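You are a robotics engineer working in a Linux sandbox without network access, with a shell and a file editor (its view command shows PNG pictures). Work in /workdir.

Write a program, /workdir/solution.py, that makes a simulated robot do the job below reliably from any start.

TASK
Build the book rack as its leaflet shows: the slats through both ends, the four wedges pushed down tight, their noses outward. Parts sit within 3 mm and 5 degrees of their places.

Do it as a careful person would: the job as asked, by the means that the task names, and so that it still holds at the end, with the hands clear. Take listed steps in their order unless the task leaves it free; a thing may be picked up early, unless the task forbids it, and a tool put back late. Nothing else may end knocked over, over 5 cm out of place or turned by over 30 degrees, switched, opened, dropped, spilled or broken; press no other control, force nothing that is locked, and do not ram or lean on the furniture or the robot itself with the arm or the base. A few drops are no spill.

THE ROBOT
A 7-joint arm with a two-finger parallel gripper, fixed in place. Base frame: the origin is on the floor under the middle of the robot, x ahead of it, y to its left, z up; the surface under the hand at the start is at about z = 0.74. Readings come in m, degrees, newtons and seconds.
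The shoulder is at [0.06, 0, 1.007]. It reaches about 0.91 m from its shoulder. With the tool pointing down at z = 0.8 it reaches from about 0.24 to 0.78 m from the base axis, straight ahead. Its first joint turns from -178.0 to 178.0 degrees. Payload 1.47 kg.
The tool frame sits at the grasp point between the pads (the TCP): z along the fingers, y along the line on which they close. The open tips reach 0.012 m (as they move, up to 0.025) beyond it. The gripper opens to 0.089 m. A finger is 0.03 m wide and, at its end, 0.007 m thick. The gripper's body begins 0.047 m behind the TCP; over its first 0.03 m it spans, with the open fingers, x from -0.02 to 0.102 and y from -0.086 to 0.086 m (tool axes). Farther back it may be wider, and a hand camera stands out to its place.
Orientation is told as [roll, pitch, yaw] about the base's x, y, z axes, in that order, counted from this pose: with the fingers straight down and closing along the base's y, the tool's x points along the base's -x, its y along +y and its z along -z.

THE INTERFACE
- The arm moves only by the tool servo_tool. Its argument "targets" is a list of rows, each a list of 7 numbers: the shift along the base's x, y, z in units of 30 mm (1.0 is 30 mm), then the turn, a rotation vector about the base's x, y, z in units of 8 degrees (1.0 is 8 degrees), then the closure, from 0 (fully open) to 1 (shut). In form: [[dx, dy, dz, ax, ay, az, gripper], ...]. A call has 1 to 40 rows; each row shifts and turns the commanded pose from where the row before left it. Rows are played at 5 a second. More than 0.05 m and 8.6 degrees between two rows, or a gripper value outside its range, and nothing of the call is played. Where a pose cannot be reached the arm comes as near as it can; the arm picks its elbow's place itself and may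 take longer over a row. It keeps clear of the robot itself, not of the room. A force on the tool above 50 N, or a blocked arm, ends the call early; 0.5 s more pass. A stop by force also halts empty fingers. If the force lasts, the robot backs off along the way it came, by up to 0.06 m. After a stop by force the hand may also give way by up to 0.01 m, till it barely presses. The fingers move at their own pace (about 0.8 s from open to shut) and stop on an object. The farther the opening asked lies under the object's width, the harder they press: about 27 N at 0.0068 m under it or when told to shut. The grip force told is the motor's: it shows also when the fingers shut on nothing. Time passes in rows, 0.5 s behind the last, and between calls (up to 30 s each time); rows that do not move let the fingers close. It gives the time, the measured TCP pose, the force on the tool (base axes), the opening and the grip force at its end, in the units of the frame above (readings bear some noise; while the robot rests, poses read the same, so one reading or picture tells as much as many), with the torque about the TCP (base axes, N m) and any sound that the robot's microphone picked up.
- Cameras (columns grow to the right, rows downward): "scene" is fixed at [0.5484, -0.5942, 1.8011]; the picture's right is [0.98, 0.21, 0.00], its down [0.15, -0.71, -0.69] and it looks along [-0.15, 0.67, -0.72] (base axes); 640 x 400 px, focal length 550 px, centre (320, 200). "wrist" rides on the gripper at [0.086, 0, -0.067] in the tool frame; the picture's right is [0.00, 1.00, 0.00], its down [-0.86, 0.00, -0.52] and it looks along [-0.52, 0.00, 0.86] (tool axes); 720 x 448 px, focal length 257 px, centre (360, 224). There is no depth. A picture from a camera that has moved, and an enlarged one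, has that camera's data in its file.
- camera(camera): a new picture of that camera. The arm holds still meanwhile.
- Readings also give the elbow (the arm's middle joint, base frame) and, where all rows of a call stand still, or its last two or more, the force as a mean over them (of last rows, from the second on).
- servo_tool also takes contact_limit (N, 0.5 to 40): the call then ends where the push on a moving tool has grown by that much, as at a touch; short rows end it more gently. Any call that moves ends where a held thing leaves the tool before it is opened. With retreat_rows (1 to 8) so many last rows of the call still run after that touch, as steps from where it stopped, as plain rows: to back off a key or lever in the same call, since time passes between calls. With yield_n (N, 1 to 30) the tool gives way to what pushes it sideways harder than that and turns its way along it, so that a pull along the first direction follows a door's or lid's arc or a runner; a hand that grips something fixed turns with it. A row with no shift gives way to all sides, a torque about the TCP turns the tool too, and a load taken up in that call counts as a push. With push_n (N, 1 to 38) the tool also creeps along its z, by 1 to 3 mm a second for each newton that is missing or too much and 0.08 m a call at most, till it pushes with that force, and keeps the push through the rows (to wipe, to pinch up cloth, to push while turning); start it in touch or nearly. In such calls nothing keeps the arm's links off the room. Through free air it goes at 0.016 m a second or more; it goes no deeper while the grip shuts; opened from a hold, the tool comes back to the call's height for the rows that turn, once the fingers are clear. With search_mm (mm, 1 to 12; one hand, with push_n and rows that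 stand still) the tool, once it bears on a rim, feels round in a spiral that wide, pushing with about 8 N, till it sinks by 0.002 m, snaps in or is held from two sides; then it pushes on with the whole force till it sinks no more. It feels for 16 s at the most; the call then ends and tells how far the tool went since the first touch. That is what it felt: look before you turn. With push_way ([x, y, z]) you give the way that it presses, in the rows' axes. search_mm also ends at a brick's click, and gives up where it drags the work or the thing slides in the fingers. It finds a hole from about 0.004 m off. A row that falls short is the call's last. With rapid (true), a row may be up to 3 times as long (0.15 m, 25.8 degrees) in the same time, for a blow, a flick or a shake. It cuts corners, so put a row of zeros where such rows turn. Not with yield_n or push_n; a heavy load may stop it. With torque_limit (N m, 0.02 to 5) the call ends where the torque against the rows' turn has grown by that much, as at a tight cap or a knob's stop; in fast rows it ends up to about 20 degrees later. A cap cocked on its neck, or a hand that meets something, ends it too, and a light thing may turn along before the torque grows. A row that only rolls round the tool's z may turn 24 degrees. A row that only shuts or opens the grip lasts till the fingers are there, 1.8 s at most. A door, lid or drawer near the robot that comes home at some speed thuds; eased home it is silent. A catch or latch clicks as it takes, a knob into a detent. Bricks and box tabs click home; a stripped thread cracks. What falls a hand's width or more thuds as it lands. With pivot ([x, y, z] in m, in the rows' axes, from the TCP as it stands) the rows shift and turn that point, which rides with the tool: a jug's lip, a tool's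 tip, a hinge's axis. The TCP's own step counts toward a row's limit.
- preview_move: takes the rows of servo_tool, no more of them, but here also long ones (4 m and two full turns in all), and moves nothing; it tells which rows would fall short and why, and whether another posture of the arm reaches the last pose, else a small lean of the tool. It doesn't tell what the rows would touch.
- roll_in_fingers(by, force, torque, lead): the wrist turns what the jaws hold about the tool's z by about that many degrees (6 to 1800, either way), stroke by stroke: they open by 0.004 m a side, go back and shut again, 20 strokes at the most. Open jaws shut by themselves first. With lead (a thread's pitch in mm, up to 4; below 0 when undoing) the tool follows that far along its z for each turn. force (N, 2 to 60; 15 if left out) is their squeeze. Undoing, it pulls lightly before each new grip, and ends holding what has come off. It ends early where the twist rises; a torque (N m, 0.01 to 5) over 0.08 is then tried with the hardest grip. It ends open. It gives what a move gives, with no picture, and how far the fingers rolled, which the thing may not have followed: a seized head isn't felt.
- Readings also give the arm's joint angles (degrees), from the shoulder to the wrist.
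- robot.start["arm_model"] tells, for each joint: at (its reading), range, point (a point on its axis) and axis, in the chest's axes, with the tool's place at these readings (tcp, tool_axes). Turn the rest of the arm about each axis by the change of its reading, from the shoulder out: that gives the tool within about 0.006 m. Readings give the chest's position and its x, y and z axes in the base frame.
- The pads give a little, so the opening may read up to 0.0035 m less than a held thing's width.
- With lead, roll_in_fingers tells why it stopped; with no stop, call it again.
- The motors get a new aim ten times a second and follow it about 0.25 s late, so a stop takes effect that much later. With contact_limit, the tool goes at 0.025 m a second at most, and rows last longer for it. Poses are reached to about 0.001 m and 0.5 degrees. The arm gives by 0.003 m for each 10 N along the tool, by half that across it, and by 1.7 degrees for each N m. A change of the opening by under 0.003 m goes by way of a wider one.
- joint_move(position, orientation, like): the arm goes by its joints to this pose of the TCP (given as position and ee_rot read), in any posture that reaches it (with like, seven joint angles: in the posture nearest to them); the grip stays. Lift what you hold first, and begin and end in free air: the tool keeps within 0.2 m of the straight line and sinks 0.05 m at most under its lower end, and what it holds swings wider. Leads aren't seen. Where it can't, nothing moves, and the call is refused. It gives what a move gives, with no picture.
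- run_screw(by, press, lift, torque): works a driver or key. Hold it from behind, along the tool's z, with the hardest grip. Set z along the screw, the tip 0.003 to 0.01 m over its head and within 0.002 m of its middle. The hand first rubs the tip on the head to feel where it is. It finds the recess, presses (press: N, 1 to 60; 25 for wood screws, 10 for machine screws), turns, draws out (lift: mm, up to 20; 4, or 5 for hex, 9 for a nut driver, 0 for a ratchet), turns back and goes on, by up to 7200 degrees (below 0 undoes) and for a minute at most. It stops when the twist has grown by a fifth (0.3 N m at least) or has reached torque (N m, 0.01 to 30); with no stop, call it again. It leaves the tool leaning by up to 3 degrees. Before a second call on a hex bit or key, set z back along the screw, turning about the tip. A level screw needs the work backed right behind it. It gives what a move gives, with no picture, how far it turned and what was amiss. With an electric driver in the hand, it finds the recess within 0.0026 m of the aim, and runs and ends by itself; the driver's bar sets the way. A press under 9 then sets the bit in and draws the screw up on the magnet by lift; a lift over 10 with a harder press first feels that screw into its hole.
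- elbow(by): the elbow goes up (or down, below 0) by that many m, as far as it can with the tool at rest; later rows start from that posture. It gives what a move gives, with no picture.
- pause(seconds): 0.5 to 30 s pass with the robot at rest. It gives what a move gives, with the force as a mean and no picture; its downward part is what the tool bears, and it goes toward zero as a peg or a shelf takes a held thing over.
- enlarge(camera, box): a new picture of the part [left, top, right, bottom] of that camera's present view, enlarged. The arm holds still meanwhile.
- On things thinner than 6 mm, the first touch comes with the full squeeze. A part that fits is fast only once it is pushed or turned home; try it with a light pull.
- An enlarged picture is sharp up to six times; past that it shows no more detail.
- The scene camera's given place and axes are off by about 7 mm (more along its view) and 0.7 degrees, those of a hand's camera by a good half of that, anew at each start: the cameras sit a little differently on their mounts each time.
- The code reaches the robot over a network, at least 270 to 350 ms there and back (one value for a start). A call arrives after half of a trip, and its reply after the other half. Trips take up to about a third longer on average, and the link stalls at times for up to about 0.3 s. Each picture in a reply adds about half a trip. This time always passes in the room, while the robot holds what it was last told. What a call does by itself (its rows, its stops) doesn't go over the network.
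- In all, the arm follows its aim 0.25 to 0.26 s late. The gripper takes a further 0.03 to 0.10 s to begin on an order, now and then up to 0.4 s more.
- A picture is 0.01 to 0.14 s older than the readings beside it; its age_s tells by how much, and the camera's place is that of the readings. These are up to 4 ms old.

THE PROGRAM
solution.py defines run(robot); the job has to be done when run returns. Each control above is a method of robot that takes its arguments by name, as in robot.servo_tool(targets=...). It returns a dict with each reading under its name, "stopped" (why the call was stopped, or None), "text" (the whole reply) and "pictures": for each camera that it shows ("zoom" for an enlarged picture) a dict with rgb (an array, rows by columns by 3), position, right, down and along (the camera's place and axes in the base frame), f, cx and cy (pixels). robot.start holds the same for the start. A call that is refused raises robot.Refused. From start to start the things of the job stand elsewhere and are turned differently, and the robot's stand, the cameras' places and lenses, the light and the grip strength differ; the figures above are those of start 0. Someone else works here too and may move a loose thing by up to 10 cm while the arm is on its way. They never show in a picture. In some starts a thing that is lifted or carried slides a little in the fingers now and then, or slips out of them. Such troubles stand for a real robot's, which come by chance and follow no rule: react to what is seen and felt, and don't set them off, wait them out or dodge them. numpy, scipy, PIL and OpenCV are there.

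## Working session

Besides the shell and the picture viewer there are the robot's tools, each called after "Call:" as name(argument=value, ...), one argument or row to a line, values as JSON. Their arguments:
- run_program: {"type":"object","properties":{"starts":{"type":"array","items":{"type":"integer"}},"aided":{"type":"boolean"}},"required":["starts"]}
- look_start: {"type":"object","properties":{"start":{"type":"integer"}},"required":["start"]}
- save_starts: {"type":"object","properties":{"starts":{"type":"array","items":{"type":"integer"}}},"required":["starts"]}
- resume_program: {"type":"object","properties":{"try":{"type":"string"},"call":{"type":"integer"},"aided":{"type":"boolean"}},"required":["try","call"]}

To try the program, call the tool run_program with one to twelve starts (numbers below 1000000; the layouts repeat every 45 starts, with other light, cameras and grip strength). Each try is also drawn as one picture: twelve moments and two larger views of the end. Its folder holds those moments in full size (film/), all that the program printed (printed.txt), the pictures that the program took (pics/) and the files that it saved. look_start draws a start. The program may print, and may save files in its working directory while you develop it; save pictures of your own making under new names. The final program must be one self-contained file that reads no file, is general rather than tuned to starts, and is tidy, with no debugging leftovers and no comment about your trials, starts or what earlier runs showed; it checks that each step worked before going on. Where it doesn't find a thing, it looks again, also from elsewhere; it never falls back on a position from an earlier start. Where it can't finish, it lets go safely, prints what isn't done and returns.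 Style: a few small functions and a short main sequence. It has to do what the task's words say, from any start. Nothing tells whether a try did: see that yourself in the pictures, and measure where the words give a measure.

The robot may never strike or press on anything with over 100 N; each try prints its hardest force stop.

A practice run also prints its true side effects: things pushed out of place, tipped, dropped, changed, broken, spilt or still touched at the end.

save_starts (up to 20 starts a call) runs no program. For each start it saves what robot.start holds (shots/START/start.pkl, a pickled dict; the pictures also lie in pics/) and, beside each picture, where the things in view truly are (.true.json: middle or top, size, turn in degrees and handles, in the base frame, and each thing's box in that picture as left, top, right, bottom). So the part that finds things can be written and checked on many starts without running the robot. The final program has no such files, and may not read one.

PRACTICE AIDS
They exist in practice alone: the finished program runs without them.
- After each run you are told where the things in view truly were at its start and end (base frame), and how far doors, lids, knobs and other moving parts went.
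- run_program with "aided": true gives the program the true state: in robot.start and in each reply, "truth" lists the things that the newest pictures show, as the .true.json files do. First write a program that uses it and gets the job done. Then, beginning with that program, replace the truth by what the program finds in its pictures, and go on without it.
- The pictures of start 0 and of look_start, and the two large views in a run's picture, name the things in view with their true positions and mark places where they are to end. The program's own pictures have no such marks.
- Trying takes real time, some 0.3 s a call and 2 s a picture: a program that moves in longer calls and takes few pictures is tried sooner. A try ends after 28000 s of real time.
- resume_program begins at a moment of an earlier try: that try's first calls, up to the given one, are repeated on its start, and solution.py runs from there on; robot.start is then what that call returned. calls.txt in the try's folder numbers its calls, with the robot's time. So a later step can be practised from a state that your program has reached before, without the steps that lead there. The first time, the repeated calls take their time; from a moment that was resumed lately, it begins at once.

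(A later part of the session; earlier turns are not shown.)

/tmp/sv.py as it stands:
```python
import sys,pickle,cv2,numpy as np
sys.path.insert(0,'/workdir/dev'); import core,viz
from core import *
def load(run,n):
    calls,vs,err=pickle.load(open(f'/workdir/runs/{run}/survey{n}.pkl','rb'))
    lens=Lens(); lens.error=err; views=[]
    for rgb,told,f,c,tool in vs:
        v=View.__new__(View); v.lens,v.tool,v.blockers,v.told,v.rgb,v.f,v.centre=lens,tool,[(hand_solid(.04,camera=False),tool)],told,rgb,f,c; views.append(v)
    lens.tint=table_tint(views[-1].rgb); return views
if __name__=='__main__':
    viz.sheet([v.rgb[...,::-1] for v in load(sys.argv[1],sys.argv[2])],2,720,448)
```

```bash
cd /workdir/dev; cat p2_vision.py; cat hooks.py; cat stub.py; cat /tmp/t6.py /tmp/t8.py /tmp/t20.py; cat sub.py; ls /workdir; ls -d /workdir/*/059* /workdir/*/060* 2>/dev/null
```

```text
# ---------------------------------------------------------------- vision

GLARE = np.log(240)


def log_colour(rgb):
    return np.log(rgb.astype(np.float32) + 6)


def chroma(colour):
    return np.stack([colour[..., 0] - colour[..., 1], colour[..., 1] - colour[..., 2]], -1)


def table_tint(rgb):
    """The chroma of the green table top; all colours are told relative to it."""
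    tints = chroma(log_colour(cv2.blur(rgb, (5, 5)))).reshape(-1, 2)
    return np.median(tints[(tints[:, 0] < -0.1) & (tints[:, 1] > 0)], axis=0)


def camera_pose(picture):
    frame = pose(picture["position"])
    frame[:3, :3] = Rotation.from_matrix(np.c_[picture["right"], picture["down"], picture["along"]]).as_matrix()
    return frame


class Lens:
    """What is learnt about a camera: the error of its told pose, and its colour cast."""

    def __init__(self, tint=(0, 0)):
        self.error, self.tint, self.calibrated = np.eye(4), tint, False


class View:
    """A picture, with the (solid, pose) pairs that are known to stand in the way."""

    def __init__(self, picture, lens, tool=None, blockers=()):
        self.lens, self.tool, self.blockers = lens, tool, list(blockers)
        self.told = camera_pose(picture)
        self.rgb, self.f = picture["rgb"], picture["f"]
        self.centre = np.array([picture["cx"], picture["cy"]]) - 0.5

    @property
    def camera(self):
        return self.told @ self.lens.error

    def project(self, points):
        local = place(inv(self.camera), points)
        return self.f * local[..., :2] / local[..., 2:].clip(0.01) + self.centre

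    def colours_at(self, points):
        columns, rows = self.project(points).round().astype(int).T
        return self.rgb[rows.clip(0, len(self.rgb) - 1), columns.clip(0, self.rgb.shape[1] - 1)]

    def shows(self, points, things=()):
        pixels = self.project(points)
        shown = ((pixels > 4) & (pixels < np.array(self.rgb.shape[1::-1]) - 4)).all(1)
        for solid, frame in [*self.blockers, *things]:
            shown &= ~solid.hides(place(inv(frame), self.camera[:3, 3]), place(inv(frame), points))
        return shown

    def mask(self, things, level):
        """An image that is 1 where a piece of those (solid, pose) pairs shows that rises above the level."""
        image = np.zeros(self.rgb.shape[:2], np.uint8)
        for corners in (place(frame, hull.points) for solid, frame in things for hull in solid.hulls):
            if corners[:, 2].max() > level:
                cv2.fillConvexPoly(image, cv2.convexHull(np.int32(self.project(corners).round())), 1)
        return np.float32(cv2.dilate(image, np.ones((5, 5))))

    def sample(self, image, points):
        """What an image of this view holds at an array of points; 0 outside it."""
        return cv2.remap(image, np.float32(self.project(points)), None, cv2.INTER_LINEAR)

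    def likeness(self, colour, colours):
        """From 0 to 1: how well each colour agrees with one of those. In strong light cream shows as white."""
        tint = chroma(colour) - self.lens.tint
        like = np.max([np.exp(-((tint - c) ** 2).sum(-1) / (2 * 0.11 ** 2)) for c in colours], axis=0)
        return np.maximum(like, colour.mean(-1) > GLARE) if colours is CREAM else like


class Profiles:
    """The edge strength along short lines across each edge point of a shape that a view shows."""
    HALF = 12

    def __init__(self, shape, frame, view, reach, blockers):
        eye = place(inv(frame), view.camera[:3, 3])
        sight = unit(eye - shape.points)
        facing = np.array([(sight * normal).sum(1) for normal in (shape.first, shape.second)])
        rim = (facing.max(0) > 0) & (facing.min(0) <= 0.02)
        inner = (facing.min(0) > 0.15) & (shape.kind != SMOOTH)
        chosen = np.flatnonzero((rim & (shape.kind <= SMOOTH)) | inner)
        chosen = chosen[~shape.hides(eye, shape.points[chosen] + 0.6 * MM * sight[chosen])]
        chosen = chosen[view.shows(place(frame, shape.points[chosen]))]
        for solid, other in blockers:
            local = inv(other) @ frame
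            chosen = chosen[~solid.hides(place(local, eye), place(local, shape.points[chosen] + MM * sight[chosen]))]
        self.view, self.points = view, shape.points[chosen]
        self.pixels = view.project(place(frame, self.points))
        along, inward = (view.project(place(frame, self.points + 1e-4 * way[chosen])) - self.pixels
                         for way in (shape.along, shape.inward))
        self.normal = unit(along)[:, ::-1] * (1, -1)
        self.normal *= np.where((self.normal * inward).sum(1) > 0, -1, 1)[:, None]
        self.scale = view.f / max(place(inv(view.camera) @ frame, shape.middle)[2], 0.07)
        self.step = max(0.6, reach * self.scale / self.HALF)
        self.rim, self.kind = rim[chosen], shape.kind[chosen]
        self.strength = self.measure(shape) if len(chosen) else np.zeros((0, 2 * self.HALF + 1))

    def measure(self, shape):
        image = cv2.GaussianBlur(self.view.rgb.astype(np.float32), (0, 0), 0.6 * self.step)
        out = self.normal[:, None] * (np.arange(-self.HALF - 2, self.HALF + 3) * self.step)[:, None]
        side = self.normal[:, None, ::-1] * (1, -1) * max(1.5, self.step)
        colour = np.mean([cv2.remap(image, np.float32(self.pixels[:, None] + out + k * side), None,
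                                    cv2.INTER_LINEAR, borderMode=cv2.BORDER_REPLICATE) for k in (-1, 0, 1)], axis=0)
        logs = log_colour(colour)
        change = (colour[:, 3:-1] - colour[:, 1:-3]) / (6 + (colour[:, 4:] + colour[:, :-4]) / 2)
        light = change.mean(-1)
        strength = np.hypot(light, 2 * norm(change - light[..., None], axis=-1))
        like = self.view.likeness(logs, shape.colours)
        inside, outside = like[:, :-4], like[:, 4:]
        weight = np.where(self.rim[:, None], 0.1 + np.sqrt(inside) * (1 - 0.8 * outside),
                          0.1 + 0.6 * np.sqrt(np.maximum(inside, outside)))
        strength *= np.where(self.kind[:, None] == INLAY, light < 0, weight)
        return strength / (strength + 0.1)

    def offsets(self, frame):
        """Where the points lie on their lines, in steps, with the shape at that pose."""
        return ((self.view.project(place(frame, self.points)) - self.pixels) * self.normal).sum(1) / self.step

    def peaks(self, near, width):
        """The strongest edge near those offsets, and how strong it is."""
        s = self.strength
        steps = np.arange(1 - self.HALF, self.HALF)
        summit = (s[:, 1:-1] >= s[:, :-2]) & (s[:, 1:-1] >= s[:, 2:])
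        value = s[:, 1:-1] * summit * np.exp(-0.5 * ((steps - near[:, None]) / width) ** 2)
        rows, best = np.arange(len(s)), value.argmax(1)
        a, b, c = (1 / (1 - s[rows, best + k]) for k in range(3))
        return steps[best] + np.clip((a - c) / (2 * (a - 2 * b + c) - 1e-9), -0.5, 0.5), value[rows, best]


class Fit:
    """The pose, near a guess, at which a shape's edges best agree with some views.

    spread tells how far the guess may be off: in mm along, and in degrees about, the axes of `about`.
    score is the mean strength of the edges where the shape then has them.
    """

    def __init__(self, shape, guess, views, spread, about=None, blockers=()):
        self.shape, self.guess = shape, guess
        self.about = guess if about is None else about
        self.spread = np.array(spread) * [MM, MM, MM, 1, 1, 1]
        self.off, self.score, self.lines = np.zeros(6), 0.0, []
        size = norm(place(inv(self.about) @ guess, shape.cloud[::7]), axis=1).mean()
        reach = 2.5 * max(self.spread[:3].max(), np.radians(self.spread[3:].max()) * size)
        share, random = 1.0, np.random.default_rng(0)
        for _ in range(6):
            self.lines = [Profiles(shape, self.pose, view, reach * share, blockers) for view in views]
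            self.lines = [line for line in self.lines if len(line.points) >= 8]
            if not self.lines:
                return
            self.improve(share, random)
            share = max(share / 2.2, 0.8 * MM / reach)
        self.edges = [line.peaks(line.offsets(self.pose), 1.2 + 0.25 * MM * line.scale / line.step)
                      for line in self.lines]
        self.score = np.concatenate([value for _, value in self.edges]).mean()

    @property
    def pose(self):
        return self.posed(self.off)

    def posed(self, off):
        return self.about @ twist(off * self.spread) @ inv(self.about) @ self.guess

    def improve(self, share, random):
        """A random search over the profiles, then weighted least squares on the nearest edges."""
        slope = np.concatenate([np.array([line.offsets(self.posed(self.off + 0.01 * axis)) * 100
                                          for axis in np.eye(6)]).T for line in self.lines])
        strength = np.pad(np.concatenate([line.strength for line in self.lines]), ((0, 0), (1, 1)))
        rows, step = np.arange(len(slope))[:, None], np.zeros(6)
        for scatter in share * np.array([1.0, 0.6, 0.35, 0.2]):
            samples = np.r_[[step], step + scatter * random.standard_normal((500, 6))]
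            columns = np.rint(slope @ samples.T + Profiles.HALF + 1).astype(int).clip(0, 2 * Profiles.HALF + 2)
            step = samples[np.argmax(strength[rows, columns].mean(0) - 0.002 * ((self.off + samples) ** 2).sum(1))]
        splits = np.cumsum([len(line.points) for line in self.lines])[:-1]
        for width in (2.0, 1.5, 1.5):
            near = slope @ step
            found, value = np.concatenate([line.peaks(part, width) for line, part
                                           in zip(self.lines, np.split(near, splits))], axis=1)
            weighted = slope.T * 0.3 * value ** 2 / (1 + (found - near) ** 2)
            step = np.linalg.solve(weighted @ slope + np.eye(6), weighted @ found - self.off)
        self.off = self.off + step


def best_fit(fits, least=0.33, enough=0.45):
    """The first of some fits that is good enough, else the one that is clearly best and will do, else None."""
    best = None
    for fit in fits:
        if fit.score > (best.score + 0.02 if best else least):
            best = fit
        if fit.score > enough:
            break
    return best


def calibrate(lens, fits):
    """Find the camera's error from single-view fits of one thing that was seen from several sides."""
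    def residuals(x):
        lens.error = twist(x[:6] * scale)
        parts = [x[:6] / [5, 5, 8, 0.5, 0.5, 0.5], x[6:] / 20]
        for fit in fits:
            line, (found, value) = fit.lines[0], fit.edges[0]
            misses = (line.offsets(first @ twist(x[6:] * scale)) - found) * line.step / line.scale
            parts.append(misses / (0.3 * MM) * value * 4 / norm(value))
        return np.concatenate(parts)

    scale, first = np.array([MM, MM, MM, 1, 1, 1]), fits[0].pose
    x = least_squares(residuals, np.r_[untwist(lens.error) / scale, np.zeros(6)], loss="soft_l1", f_scale=0.5).x
    lens.error = twist(x[:6] * scale)
    return first @ twist(x[6:] * scale)
"""dev only: logging wrappers around core"""
import sys,pickle,builtins,time,traceback,functools
sys.path.insert(0,'/workdir/dev')
import core,viz,warnings; warnings.simplefilter('ignore')
from core import *
_f=open('log.txt','w')
def log(*a): builtins.print(*a,file=_f,flush=True)
def both(*a): log('PRINT',*a); builtins.print(*a)
core.print=both
SC=np.array([1e3,1e3,1e3,1,1,1])
def fmt(x,p=1): return np.array2string(np.asarray(x,float),precision=p,suppress_small=True,max_line_width=200,separator=' ').replace('  ',' ').replace('  ',' ')
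def pf(f): return fmt(np.r_[f[:3,3]*1e3,Rotation.from_matrix(f[:3,:3]).as_euler('xyz',degrees=True)])
class St: n=0; calls=0; job=None; depth=0; truth=None; pics=[]
class Proxy:
    def __init__(s,r): s.r=r; s.start=r.start; s.Refused=r.Refused
    def __getattr__(s,k):
        f=getattr(s.r,k)
        def g(**a):
            St.calls+=1
            try: r=f(**a)
            except s.Refused as e: log('REFUSED',k,str(e)[:300]); raise
            if r.get('truth'): St.truth=r['truth']
            if k in('servo_tool','joint_move'):
                lim={x[:4]:y for x,y in a.items() if x not in('targets','position','orientation','like','push_way')}
                snd=[l for l in r['text'].split('\n') if 'sound' in l or 'heard' in l or 'thud' in l]
                if (lim and lim.get('cont')!=6) or r['stopped'] or snd or (k=='joint_move' and St.calls<5) or norm(r['wrist_force'])>5 or 'out of reach' in r['text']:
                    log('   c%d t%.0f'%(St.calls,r['time_s']),k[:5],len(a.get('targets',[])),lim,'at',fmt(np.array(r['position'])*1e3),r['ee_rot'],'F',r['wrist_force'],r.get('mean force',''),'w',r['width'],(r['stopped'] or '').replace('the force on the tool changed by as much as was asked','TOUCH')[:90].split('; the comm')[0],*snd, r['joint angles'] if k=='joint_move' else '')
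            return r
        return g
_fi=Fit.__init__
def fi(f,shape,guess,views,spread,*a,**k):
    _fi(f,shape,guess,views,spread,*a,**k)
    if len(views)>2: St.sv.append('%s %.2f'%(shape.name.split()[-1],f.score)); return
    St.n+=1
    log('   fit',St.n,shape.name,'%.2f'%f.score,'off',fmt(untwist(inv(guess)@f.pose)*SC),'pose',pf(f.pose))
    if shape is HELD_WEDGE: v=views[0]; pickle.dump((cv2.imencode('.jpg',v.rgb,[1,95])[1],v.told,v.f,v.centre,v.tool,v.lens.error,v.lens.tint,guess),open('held%03d.pkl'%St.n,'wb'))
    if f.lines: cv2.imwrite('fit%03d.jpg'%St.n,viz.overlay(f,0,label=str(St.n)),[1,80])
    else: cv2.imwrite('fit%03d.jpg'%St.n,views[0].rgb[...,::-1])
Fit.__init__=fi; St.sv=[]
def trace(cls,name,after=None):
    f=getattr(cls,name)
    def g(s,*a,**k):
        St.job=s if cls is not Arm else St.job
        d=[x.name if isinstance(x,Shape) else pf(x) if getattr(x,'shape',0)==(4,4) else x for x in a if not isinstance(x,(list,View,Grip))]
        log(' '*St.depth+'>',name,*d,'c%d'%St.calls); St.depth+=1
        try: r=f(s,*a,**k)
        finally: St.depth-=1
        if after: after(s,r)
        return r
    setattr(cls,name,g)
def surveyed(j,r):
    log('   survey',*St.sv,'| t%.0f'%j.arm.reading['time_s']); St.sv=[]
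    log('   ends',*map(pf,j.ends),'slats',*map(pf,j.slats),'wedges',len(j.wedges))
_S=Survey.__init__
def si(s,views):
    St.pics.append((St.calls,[(v.rgb,v.told,v.f,v.centre,v.tool) for v in views],views[0].lens.error.copy()))
    if St.keep: pickle.dump(St.pics[-1],open('survey%d.pkl'%St.calls,'wb'))
    _S(s,views)
Survey.__init__=si; St.keep=True
def state(j):
    N=lambda k:(k[0] is SLAT,*k[1:])
    return dict(site=j.site,ends=j.ends,holes=j.holes,fitted={N(k):v for k,v in j.fitted.items()},error=j.arm.lens.error,closure=1-j.arm.opening/FULL_OPENING,mount=j.arm.mount,tint=j.arm.lens.tint)
_la=Job.look_around
def la(j,*a):
    pickle.dump(state(j),open('state%d.pkl'%St.calls,'wb')); return _la(j,*a)
Job.look_around=la
trace(Job,'look_around',surveyed)
trace(Job,'calibrate',lambda j,r:log('   lens',fmt(untwist(j.arm.lens.error)*SC,2)))
trace(Job,'press',lambda j,r:None)
for n in 'stand_first_end fit_slat fit_wedge fit_second_end tighten let_go push_slat retrieve_wedge insert_wedge find_fallen_wedge stow feed free move_rack uncover'.split(): trace(Job,n)
trace(Hand,'pick',lambda j,r:log('   held: width',j.arm.reading['width'],'grip',j.arm.reading['gripper_force'],pf(j.held)))
trace(Hand,'carry'); trace(Hand,'put')
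_rt=core.route
def rt(start,goal,body,*a):
    p=_rt(start,goal,body,*a); log('   route z %.0f..%.0f..%.0f'%(p[0,2]*1e3,p[:,2].max()*1e3,p[-1,2]*1e3),'goal',fmt(coordinates(goal)*SC),'turn %.0f'%(p[-1,3]-p[0,3]),'bend %.0f'%(1e3*norm(p[20,:2]-(p[0,:2]+p[-1,:2])/2)));return p
core.route=rt
_bt=core.bare_tenon
def bt(v,s): r=_bt(v,s); log('   bare %.1f'%(r*1e3)); return r
core.bare_tenon=bt
def go(robot):
    try: core.run(Proxy(robot))
    except Stop: pass
    except Exception: log(traceback.format_exc()); builtins.print('CRASH',traceback.format_exc()[-300:])

def resume(robot,run,call,step,start):
    """continue from the look_around that began after that call"""
    st=pickle.load(open(f'/workdir/runs/{run}/state{call}.pkl','rb'))
    s0=pickle.load(open(f'/workdir/shots/{start}/start.pkl','rb'))
    robot.start['pictures']=s0['pictures']; j=Job(Proxy(robot))
    j.site,j.ends,j.holes=st['site'],st['ends'],st['holes']; j.fitted={(SLAT if k[0] else WEDGE,*k[1:]):v for k,v in st['fitted'].items()}
    j.arm.lens.error,j.arm.opening,j.arm.mount,j.arm.lens.tint=st['error'],(1-st['closure'])*FULL_OPENING,st['mount'],st['tint']
    j.arm.lens.calibrated=True
    return j

_ps=Job.push_slat
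def ps(j,side,out):
    arm=j.arm; mv=arm.move
    def ft():
        R=j.carried[:3,:3]; r=arm.reading
        return np.r_[np.array(r['wrist_force'])@R, np.array(r['ft_torque'])@R*100]
    base=ft()
    log('   base',fmt(base),'w',arm.reading['width'],arm.reading['gripper_force'],'slat',pf(inv(seat(j.rack,side))@j.carried))
    def move(*a,**k):
        r=mv(*a,**k); log('   ft',fmt(ft()-base),'w',arm.reading['width'],arm.reading['gripper_force'],'slat',pf(inv(seat(j.rack,side))@j.carried)); return r
    arm.move=move
    try: return _ps(j,side,out)
    finally: del arm.move
Job.push_slat=ps
_so=Arm.set_opening
def so(a,o):
    _so(a,o)
    if .039<o<.043 and o!=.04: log('   opening %.1f -> %.1f F %.1f'%(o*1e3,a.reading['width']*1e3,a.reading['gripper_force']))
Arm.set_opening=so
trace(Job,'park')
class Stop(Exception): pass
def until(name):
    def stop(*a): raise Stop()
    setattr(Job,name,stop)

trace(Job,'park_wedge'); trace(Job,'study_wedge',lambda j,r:log('   studied',*St.sv,pf(r)) or St.sv.clear())
_cb=core.cream_body
def cb(views,centre,things):
    pts=_cb(views,centre,things); St.sv.clear()
    names={id(v):k for k,v in vars(core).items() if isinstance(v,Shape)}
    pickle.dump(([(v.rgb,v.told,v.f,v.centre,v.tool) for v in views],views[0].lens.error,views[0].lens.tint,centre,[(names[id(s)],f) for s,f in things]),open('study%d.pkl'%St.calls,'wb'))
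    log('   cream',len(pts),'c%d'%St.calls); return pts
core.cream_body=cb
def drops(shape,seed):
    """let the load go at a random place of its first carry in each step"""
    rng=np.random.default_rng(seed); armed=set(); _tr=Hand.travel
    def travel(j,goal,*a,**k):
        key=(j.count(SLAT),j.count(WEDGE))
        if j.load is not shape or key in armed or (shape is WEDGE and j.grip is not WEDGE_GRIP): return _tr(j,goal,*a,**k)
        armed.add(key); arm=j.arm; play=arm.play; share=rng.uniform(.12,.95)
        def cut(frames,**lim):
            if len(frames)<9 or norm(frames[-1][:2,3]-arm.aim[:2,3])<.03: return play(frames,**lim)
            frames=frames[:40]; n=int(share*len(frames)); frames=frames[:n+4]
            rows=[[*map(float,difference(b,a)/([.03]*3+[8]*3)),1-(arm.opening if i<n-1 else j.grip.width+.008)/FULL_OPENING] for i,(a,b) in enumerate(zip([arm.aim]+frames,frames))]
            arm.reading=arm.robot.servo_tool(targets=rows); arm.aim=arm.tool; arm.opening=j.grip.width+.008
            log('   DROP at %.2f'%share,pf(frames[n]@j.held)); raise Slip('dropped on purpose')
        arm.play=cut
        try: return _tr(j,goal,*a,**k)
        finally: del arm.play
    Hand.travel=travel

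def go_on(robot,table,steps=1):
    """table: (run,call,step index); the one whose calls.txt time matches is taken"""
    import re
    t=robot.start['time_s']
    def when(run,call):
        for l in open(f'/workdir/runs/{run}/calls.txt'):
            m=re.match(r'\s*(\d+)\D+([\d.]+)',l)
            if m and int(m[1])==call: return float(m[2])
    run,call,k=min(table,key=lambda r:abs(when(*r[:2])-t)); log('resume',run,call,t,when(run,call))
    job=resume(robot,run,call,k,int(run.split('start')[1])%45)
    S=[(job.calibrate,),(job.stand_first_end,),(job.fit_slat,-1),(job.fit_slat,1),(job.fit_wedge,0,-1),(job.fit_wedge,0,1),(job.fit_second_end,),(job.fit_wedge,1,-1),(job.fit_wedge,1,1),(job.tighten,)]
    try:
      for step,*d in S[k:k+steps]:
        for attempt in range(1,5):
            try: job.look_around(attempt); job.straighten_rack(); step(*d); break
            except Trouble as e: both(step.__name__,d,e); job.let_go(e)
        else: return both('failed')
      both('done')
    except Exception: log(traceback.format_exc()); builtins.print('CRASH',traceback.format_exc()[-300:])
import sys
sys.path.insert(0,'/workdir/dev')
import hooks
def run(robot): hooks.go(robot)
import sys; sys.path.insert(0,'/tmp')
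from t5 import *
def job2(run,n,st):
    s=pickle.load(open(f'/workdir/runs/{run}/state{st}.pkl','rb'))
    j=Job.__new__(Job); j.arm=A(); j.load=None; j.site,j.ends,j.holes=s['site'],s['ends'],s['holes']; j.fitted={(SLAT if k[0] else WEDGE,*k[1:]):v for k,v in s['fitted'].items()}
    j.survey=Survey(load(run,n)); j.find_ends(); j.find_wedges(); j.find_slats(True); return j
if __name__=='__main__':
  for run,n,st in (('036_start9',205,192),('036_start9',248,235),('036_start14',380,367)):
    j=job2(run,n,st); t=time.time()
    rests = [shift(z=TABLE + ground) @ rest for ground in (0, 0.009,0.039,0.051) for rest in FALLEN_WEDGE]
    for g in j.survey.guesses(WEDGE,rests,360): print(run,place(g,WEDGE.middle).round(3),yaw_of(g@pose(pitch=-90)).round(),g[2,:3].round(1))
    print(time.time()-t)
import sys; sys.path.insert(0,'/tmp')
from t6 import *
import glob,re
def study(run,n):
    ns=lambda p:sorted(int(re.findall(r'(\d+)\.pkl',f)[0]) for f in glob.glob(f'/workdir/runs/{run}/{p}*.pkl'))
    sv=max(k for k in ns('survey') if k<n); st=max(k for k in ns('state') if k<sv)
    j=job2(run,sv,st)
    vs,err,tint,centre,things=pickle.load(open(f'/workdir/runs/{run}/study{n}.pkl','rb'))
    lens=Lens(tint); lens.error=err; views=[]
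    for rgb,told,f,c,tool in vs:
        v=View.__new__(View); v.lens,v.tool,v.blockers,v.told,v.rgb,v.f,v.centre=lens,tool,[(hand_solid(.04,camera=False),tool)],told,rgb,f,c; views.append(v)
    return j,views,centre
def wedge_of(j,views,centre):
    th=j.survey.things
    return best_fit([Fit(WEDGE,g,views,[3,3,3,5,5,10],g@pose(WEDGE.middle),th) for g in ways_to_lie(cream_body(views,centre,th))],least=.3,enough=1)
CASES=[('040_start90',522),('040_start91',392),('040_start92',258),('040_start93',282),('040_start96',568),('040_start98',229),('040_start100',260),('040_start101',198)]
if __name__=='__main__':
  ims=[]
  for run,n in CASES:
    j,views,c=study(run,n); f=wedge_of(j,views,c); w=j.survey.add(WEDGE,f.pose)
    out=[]
    for g in (fallen_grip(w,45),fallen_grip(w,0),fallen_grip(w,0,180)):
        t=w@g.tool(pitch=g.variants[0][2]); h=j.survey.heights([w])
        out.append((round(j.choose_grip(w,g,[])[0]),round(float(strain(t))),round(1e3*float(clearance(h,place(t,hand_solid(g.opening).outline(.012)))))))
    print(run,out)
    v=j.survey.views; best=min(v,key=lambda v:norm(v.project(w[:3,3])-(360,200))); p=best.project(w[:3,3]).astype(int)
    im=np.pad(best.rgb,((100,100),(100,100),(0,0)))[p[1]+30:p[1]+170,p[0]:p[0]+200,::-1]; ims.append(cv2.resize(im,None,fx=2,fy=2))
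  viz.sheet(ims,4,400,280)
import sys; sys.path.insert(0,'/tmp')
from t8 import *
import core
run='060_start27'
j=job2(run,36,23)
end=j.ends[0]; print(end[:3,3],j.holder[:3,3],yaw_of(j.holder))
j.survey.remove(end)
held=inv(END_GRIP.tool()); start=end@END_GRIP.tool(); goal=pose((.548,.012,.74),yaw=45)@inv(held)
H=j.survey.heights(); body=np.r_[hand_solid(.018).outline(.025),place(held,END.outline(.012))]
hazard=np.clip(.07-distance_to(~j.survey.table),0,None)
path=route(start,goal,body,grown(H,.014)+.024,hazard)
np.set_printoptions(suppress=True,precision=0,linewidth=150)
for c in path[::2]:
    t=tool_pose(c[:3],*c[3:]); print(c*[1e3,1e3,1e3,1,1,1],round(1e3*clearance(H,place(t@held,END.outline(.004)))))
im=np.uint8(np.clip(H*2500,0,255)); im=cv2.cvtColor(im,cv2.COLOR_GRAY2BGR); im[j.survey.table&(H==0)]=(40,90,40)
for c in path: im[cells(c[:3])]=(0,0,255)
im=cv2.resize(im[::-1,::-1],None,fx=3,fy=3,interpolation=0)
cv2.imwrite('/tmp/m.png',np.hstack([im,cv2.resize(np.vstack([v.rgb[...,::-1] for v in j.survey.views[2:4]]),(754,im.shape[0]))]))
def sub(fn,a,b,n=1):
    fn='/workdir/dev/'+fn
    s=open(fn).read(); assert s.count(a)==n,(fn,a,s.count(a)); open(fn,'w').write(s.replace(a,b))
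def between(fn,a,b,new):
    fn='/workdir/dev/'+fn
    s=open(fn).read(); i=s.index(a); j=s.index(b,i); open(fn,'w').write(s[:i]+new+s[j:])
dev
mont.py
pics
runs
shots
solution.py
start0
/workdir/runs/059_start20
/workdir/runs/059_start21
/workdir/runs/059_start22
/workdir/runs/059_start23
/workdir/runs/059_start24
/workdir/runs/059_start25
/workdir/runs/059_start26
/workdir/runs/059_start27
/workdir/runs/059_start28
/workdir/runs/059_start29
/workdir/runs/059_start30
/workdir/runs/059_start31
/workdir/runs/060_start24
/workdir/runs/060_start25
/workdir/runs/060_start27
```

```bash
cd /workdir/dev; cat /tmp/t5.py | head -30; cat /tmp/reg.py; rm -f /tmp/m.png; python3 /tmp/t20.py; head -60 ../runs/060_start27/log.txt | cut -c1-220; ls ../runs/060_start27 | grep -v fit; ls ../shots
```

```text
import sys; sys.path.insert(0,'/tmp')
from sv import *
import time
class A:
    def __init__(s): s.lens=Lens(); s.aim=s.tool=tool_pose((.4,.3,1.09),-135); s.reading={'width':.04}
    def __getattr__(s,k): return lambda *a,**kw: print('  arm',k,[np.round(x[:3,3],3) if getattr(x,'shape',0)==(4,4) else x for x in a if getattr(x,'ndim',0)!=2 or x.shape==(4,4)],kw)
def job(run,n):
    j=Job.__new__(Job); j.arm=A(); j.load=None; j.site=None; j.ends=[]; j.fitted={}; j.holes={y: pose((-0.0073, y, 0.035), pitch=-0.7) for y in HOLDER_HOLES}
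    j.survey=Survey(load(run,n)); j.find_ends(); j.find_wedges(); return j
if __name__=='__main__':
    print(len(HELD_WEDGE.points),len(WEDGE.points))
    j=job('033_start7',36); j.find_slats(FLAT_SLAT)
    for s in j.slats: print(s[:3,3],j.choose_grip(s,SLAT_GRIP,[]))
    t=time.time(); j.drag(j.slats[0]); print(j.slats[0][:3,3],j.choose_grip(j.slats[0],SLAT_GRIP,[]),time.time()-t)
import sys; sys.path.insert(0,'/tmp')
from t8 import *
from multiprocessing import Pool
def cases(run):
    L=open(f'/workdir/runs/{run}/log.txt').read().split('\n'); out=[]
    sv=sorted(int(re.findall(r'(\d+)\.pkl',f)[0]) for f in glob.glob(f'/workdir/runs/{run}/survey*.pkl'))
    for i,l in enumerate(L):
        m=re.match(r'\s*> look_around (\d+) c(\d+)',l)
        if m and int(m[2])>0:
            for k in range(i+1,i+6):
                if L[k].startswith('   ends'):
                    e,s=L[k].split('slats'); P=lambda t:[np.array(x.split(),float) for x in re.findall(r'\[([^\]]*)\]',t)]
                    out.append((run,min(n for n in sv if n>int(m[2])),int(m[2]),int(m[1]),P(e),P(s),int(s.split()[-1]))); break
    return out
def f(c):
    run,n,st,att,E,S,W=c
    s=pickle.load(open(f'/workdir/runs/{run}/state{st}.pkl','rb'))
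    j=Job.__new__(Job); j.arm=A(); j.load=None; j.site,j.ends,j.holes=s['site'],s['ends'],s['holes']; j.fitted={(SLAT if k[0] else WEDGE,*k[1:]):v for k,v in s['fitted'].items()}
    try: j.survey=Survey(load(run,n)); j.find_ends(); j.find_wedges(); j.find_slats(att>0)
    except Trouble as e: return f'{run} {n} {e}'
    d=lambda A,B:max([min(norm(a[:3,3]*1e3-b[:3]) for b in B) for a in A] or [0])
    if max(d(j.ends,E),d(j.slats,S))>2 or len(j.wedges)!=W: return f'{run} {n} att{att} ends {d(j.ends,E):.0f} slats {[ (x[:3,3]*1e3).round(0).tolist() for x in j.slats]} was {[x[:3].tolist() for x in S]} w {len(j.wedges)}/{W}'
if __name__=='__main__':
    cs=[c for r in sys.argv[1:] for d in sorted(glob.glob('/workdir/runs/'+r)) for c in cases(d.split('/')[-1])]
    print(len(cs))
    for r in Pool(2).imap(f,cs):
        if r: print(r,flush=True)
[0.40641196 0.3433877  0.74627101] [0.55656938 0.21625572 0.78054521] -49.51657490523333
[ 408.  350.  853. -105.   -5.   -0.] 24
[ 398.  350.  853. -105.   -5.   -0.] 24
[ 390.  348.  853. -106.   -5.   -0.] 24
[ 383.  345.  853. -107.   -5.   -0.] 24
[ 379.  340.  853. -109.   -5.   -0.] 24
[ 376.  333.  853. -112.   -4.   -0.] 24
[ 375.  324.  861. -116.   -4.   -0.] 31
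[ 375.  314.  862. -119.   -4.   -0.] 32
[ 378.  301.  861. -124.   -4.   -0.] 24
[ 382.  287.  861. -129.   -4.   -0.] 24
[ 388.  271.  861. -135.   -4.   -0.] 24
[ 396.  253.  861. -141.   -3.   -0.] 24
[ 406.  234.  865. -148.   -3.   -0.] 28
[ 417.  212.  904. -156.   -3.   -0.] 68
[ 431.  189.  925. -164.   -2.   -0.] 24
[ 446.  164.  925. -172.   -2.   -0.] 24
[ 462.  137.  924. -182.   -2.   -0.] 27
[ 481.  109.  893. -192.   -1.   -0.] 61
[ 502.   78.  886. -202.   -1.   -0.] 54
[ 524.   46.  880. -213.   -0.   -0.] 48
[ 548.   12.  847. -225.    0.    0.] 24
> look_around 0 c0
   c3 t7 joint 0 {} at [ 98.9 523.4 1090.7] [-0.1, 21.8, -135.0] F [0.0, -0.1, 0.4]  w 0.0406  [77.4, -3.6, 14.0, 106.3, -16.5, 62.8, 52.2]
   survey end 0.51 end 0.50 holder 0.29 holder 0.21 holder 0.20 holder 0.14 holder 0.17 holder 0.14 | t24
   ends [408.1 342.5 736. 4.9 -0.3 164.9] [227.8 469. 731.4 0. 0. 51.7] slats wedges 0
> calibrate c13
   route z 1090..1090..1013 goal [ 448.7 263.9 1013.2 -245.2 -10.  0. ] turn -110 bend 0
   route z 1013..1013..928 goal [ 402.6 363.6 928. -245.2 20.  0. ] turn 0 bend 0
   route z 928..987..987 goal [ 454.7 392.5 986.7 -135.2 -0.  0. ] turn 110 bend 0
   route z 987..987..948 goal [436. 334.8 925.9 -25.2 25. 0. ] turn 110 bend 0
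   route z 948..1004..1004 goal [ 309.3 394.4 1004.4 -25.2 -15. -0. ] turn 0 bend 0
   fit 1 an end 0.70 off [ 7. -3.1 1.4 -0.5 0.4 0.5] pose [402.2 347.5 737.2 4.5 0.1 165.4]
   fit 2 an end 0.59 off [ 4. 0.9 -0. -0.3 0.3 0.6] pose [404. 342.7 736. 4.6 0. 165.5]
   fit 3 an end 0.68 off [ 1.7 3.6 -0.1 -0.4 0.1 0.6] pose [405.6 339.5 736.2 4.5 -0.3 165.5]
   fit 4 an end 0.62 off [ 2.1 -3.7 0.7 -0.2 0.3 0.6] pose [407.1 346.7 736.3 4.7 0. 165.5]
   fit 5 an end 0.74 off [-4.1 -1.6 2.2 -0.1 0.2 0.5] pose [412.5 343.2 738. 4.9 -0.1 165.4]
   fit 6 an end 0.70 off [ 0.1 0. -0.1 0.1 -0. 0. ] pose [406.4 343.8 745.9 4.6 -0.1 165.4]
   fit 7 an end 0.63 off [ 0. 0. 0. 0.1 -0. 0. ] pose [406.4 343.8 746. 4.7 -0.1 165.4]
   fit 8 an end 0.68 off [ 0. 0.1 -0.3 0.1 0. 0. ] pose [406.4 343.8 745.7 4.6 -0.1 165.4]
   fit 9 an end 0.62 off [-0.1 -0.2 0.3 -0. 0.1 -0. ] pose [406.7 344. 746.3 4.5 0. 165.4]
   fit 10 an end 0.74 off [ 0.2 0.3 0.1 0.1 -0.1 -0. ] pose [406.2 343.7 746.1 4.6 -0.1 165.3]
   fit 11 an end 0.70 off [ 0.1 0. -0. 0.1 -0. 0. ] pose [406.4 343.8 745.9 4.6 -0.1 165.4]
   fit 12 an end 0.62 off [-0. 0. 0. 0.1 -0. 0. ] pose [406.5 343.8 746. 4.6 -0.1 165.4]
   fit 13 an end 0.68 off [ 0. 0. -0.2 0.1 0. 0. ] pose [406.4 343.8 745.8 4.6 -0.1 165.4]
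   fit 14 an end 0.62 off [-0.1 -0.2 0.3 -0. 0.1 -0. ] pose [406.6 344. 746.2 4.5 0. 165.3]
   fit 15 an end 0.74 off [ 0.1 0.3 0.1 0.1 -0.1 -0. ] pose [406.3 343.7 746. 4.6 -0.1 165.3]
   lens [-3.33 1.99 -9.89 0.03 0.13 0.19]
> look_around 0 c23
   survey end 0.65 end 0.57 holder 0.54 slat 0.70 slat 0.65 board 0.61 | t82
   ends [406.4 343.4 746.3 4.7 -0.2 165.3] [225.9 470.1 740.4 0. 0. 51.4] slats [385.6 574.2 746.1 -0.5 0.2 121.1] [ 23.3 679.8 767.2 0. -0.2 47.1] wedges 4
> stand_first_end c36
 > free [385.6 574.2 746.1 -0.5 0.2 121.1] c36
 > free [ 23.3 679.8 767.2 0. -0.2 47.1] c36
 > pick an end [406.4 343.4 746.3 4.7 -0.2 165.3] c36
   route z 1090..1090..918 goal [ 408.4 349.9 904. -104.7 -4.7 -0.2] turn 30 bend 0
   fit 16 an end 0.64 off [ 0.3 -0.4 -0.7 0.2 0.2 0.1] pose [406.2 343.8 745.6 4.9 -0. 165.4]
   held: width 0.0179 grip 21.9 [ 0. -0. 83. 180. 0. -90.]
 > put [548. 12. 740. 0. 0. 45.] c43
  > carry [548. 12. 740. 0. 0. 45.] c43
   route z 852..923..847 goal [548. 12. 823. -45. 0. -0.] turn 60 bend 184
   c45 t110 servo 29 {} at [553.6 16.4 858.6] [2.2, -0.9, -44.0] F [-2.4, 6.9, 17.9] [-2.99, 7.79, 17.23] w 0.0194  
   fit 17 an end 0.07 off [-0.1 -0.4 0.2 -0.2 -0.1 0.1] pose [556.5 17.3 775.4 -1. -2.2 46.1]
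   fit 18 an end 0.07 off [-0. 1.8 -1.3 2.5 -0.1 0.1] pose [555. 18.8 774. 1.7 -2.2 46.1]
   fit 19 an end 0.16 off [ 0. 23.5 1.1 9.5 -0.1 -0. ] pose [539.3 34. 776.1 8.7 -2.2 46. ]
   fit 20 an end 0.09 off [ 0. 0.2 -2.9 0.3 -0.2 0.2] pose [550.8 23. 772.7 5.5 -2.3 46.2]
   fit 21 an end 0.07 off [-0. -2. 4. -1.3 0.1 -0. ] pose [562.3 11.5 780. -8.1 -2.1 46. ]
   fit 22 an end 0.12 off [ 0.1 14.9 3.3 2.8 -0. -0. ] pose [545.4 27.8 778.4 2. -2.2 46. ]
   fit 23 an end 0.16 off [-0.1 14.8 -3.8 6.5 -0. -0. ] pose [545.7 27.8 763.2 5.7 -2.2 46. ]
   fit 24 an end 0.16 off [-0.2 12.3 -0.8 4.6 0.1 -0. ] pose [547.3 25.9 758.3 3.8 -2. 46. ]
   fit 25 an end 0.15 off [-0. 10.7 -4. 2. 0. 0.1] pose [548.7 25. 747.1 1.2 -2.1 46.1]
   fit 26 an end 0.15 off [-4. 11.4 -2.9 7.1 3. 5.9] pose [545.4 22.5 772.1 6.2 0.6 52. ]
   fit 27 an end 0.17 off [-6.8 14.6 1.1 7.2 4.8 4.2] pose [541. 22.7 767.9 6.4 2.5 50.4]
   fit 28 an end 0.16 off [-8.1 8.4 -1.6 3.4 5.4 4.5] pose [544.6 17.5 757.2 2.6 3.2 50.6]
   fit 29 an end 0.15 off [-9.6 3.9 6.8 2. 5.9 3.6] pose [546.5 13.2 757.7 1.2 3.8 49.6]
PRINT the first end: an end is not in the fingers as it was
> let_go an end is not in the fingers as it was c47
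   c48 t113 servo 3 {'cont': 3} at [554.1 14.8 856.6] [2.0, -1.1, -44.1] F [-0.4, -0.4, -2.4]  w 0.018 stopped in row 2: TOUCH 
> look_around 1 c50
PRINT the first end: an end is not to be seen
> let_go an end is not to be seen c63
> look_around 2 c65
calls.txt
film
film.png
held056.pkl
held057.pkl
held058.pkl
held059.pkl
held060.pkl
held063.pkl
held064.pkl
held065.pkl
held066.pkl
held067.pkl
held074.pkl
held075.pkl
held076.pkl
held077.pkl
held078.pkl
held081.pkl
held082.pkl
held083.pkl
held084.pkl
held085.pkl
held101.pkl
held102.pkl
held103.pkl
held104.pkl
held105.pkl
held108.pkl
held109.pkl
held110.pkl
held111.pkl
held112.pkl
held119.pkl
held120.pkl
held121.pkl
held122.pkl
held123.pkl
held126.pkl
held127.pkl
held128.pkl
held129.pkl
held130.pkl
log.txt
pics
printed.txt
solution.py
state0.pkl
state128.pkl
state172.pkl
state219.pkl
state23.pkl
state263.pkl
state309.pkl
state328.pkl
state375.pkl
state419.pkl
state461.pkl
state50.pkl
state65.pkl
state80.pkl
state95.pkl
survey108.pkl
survey13.pkl
survey141.pkl
survey185.pkl
survey232.pkl
survey276.pkl
survey322.pkl
survey341.pkl
survey36.pkl
survey388.pkl
survey432.pkl
survey474.pkl
survey63.pkl
survey78.pkl
survey93.pkl
0
1
10
11
12
13
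14
15
16
17
18
19
2
3
4
5
6
7
8
9
```

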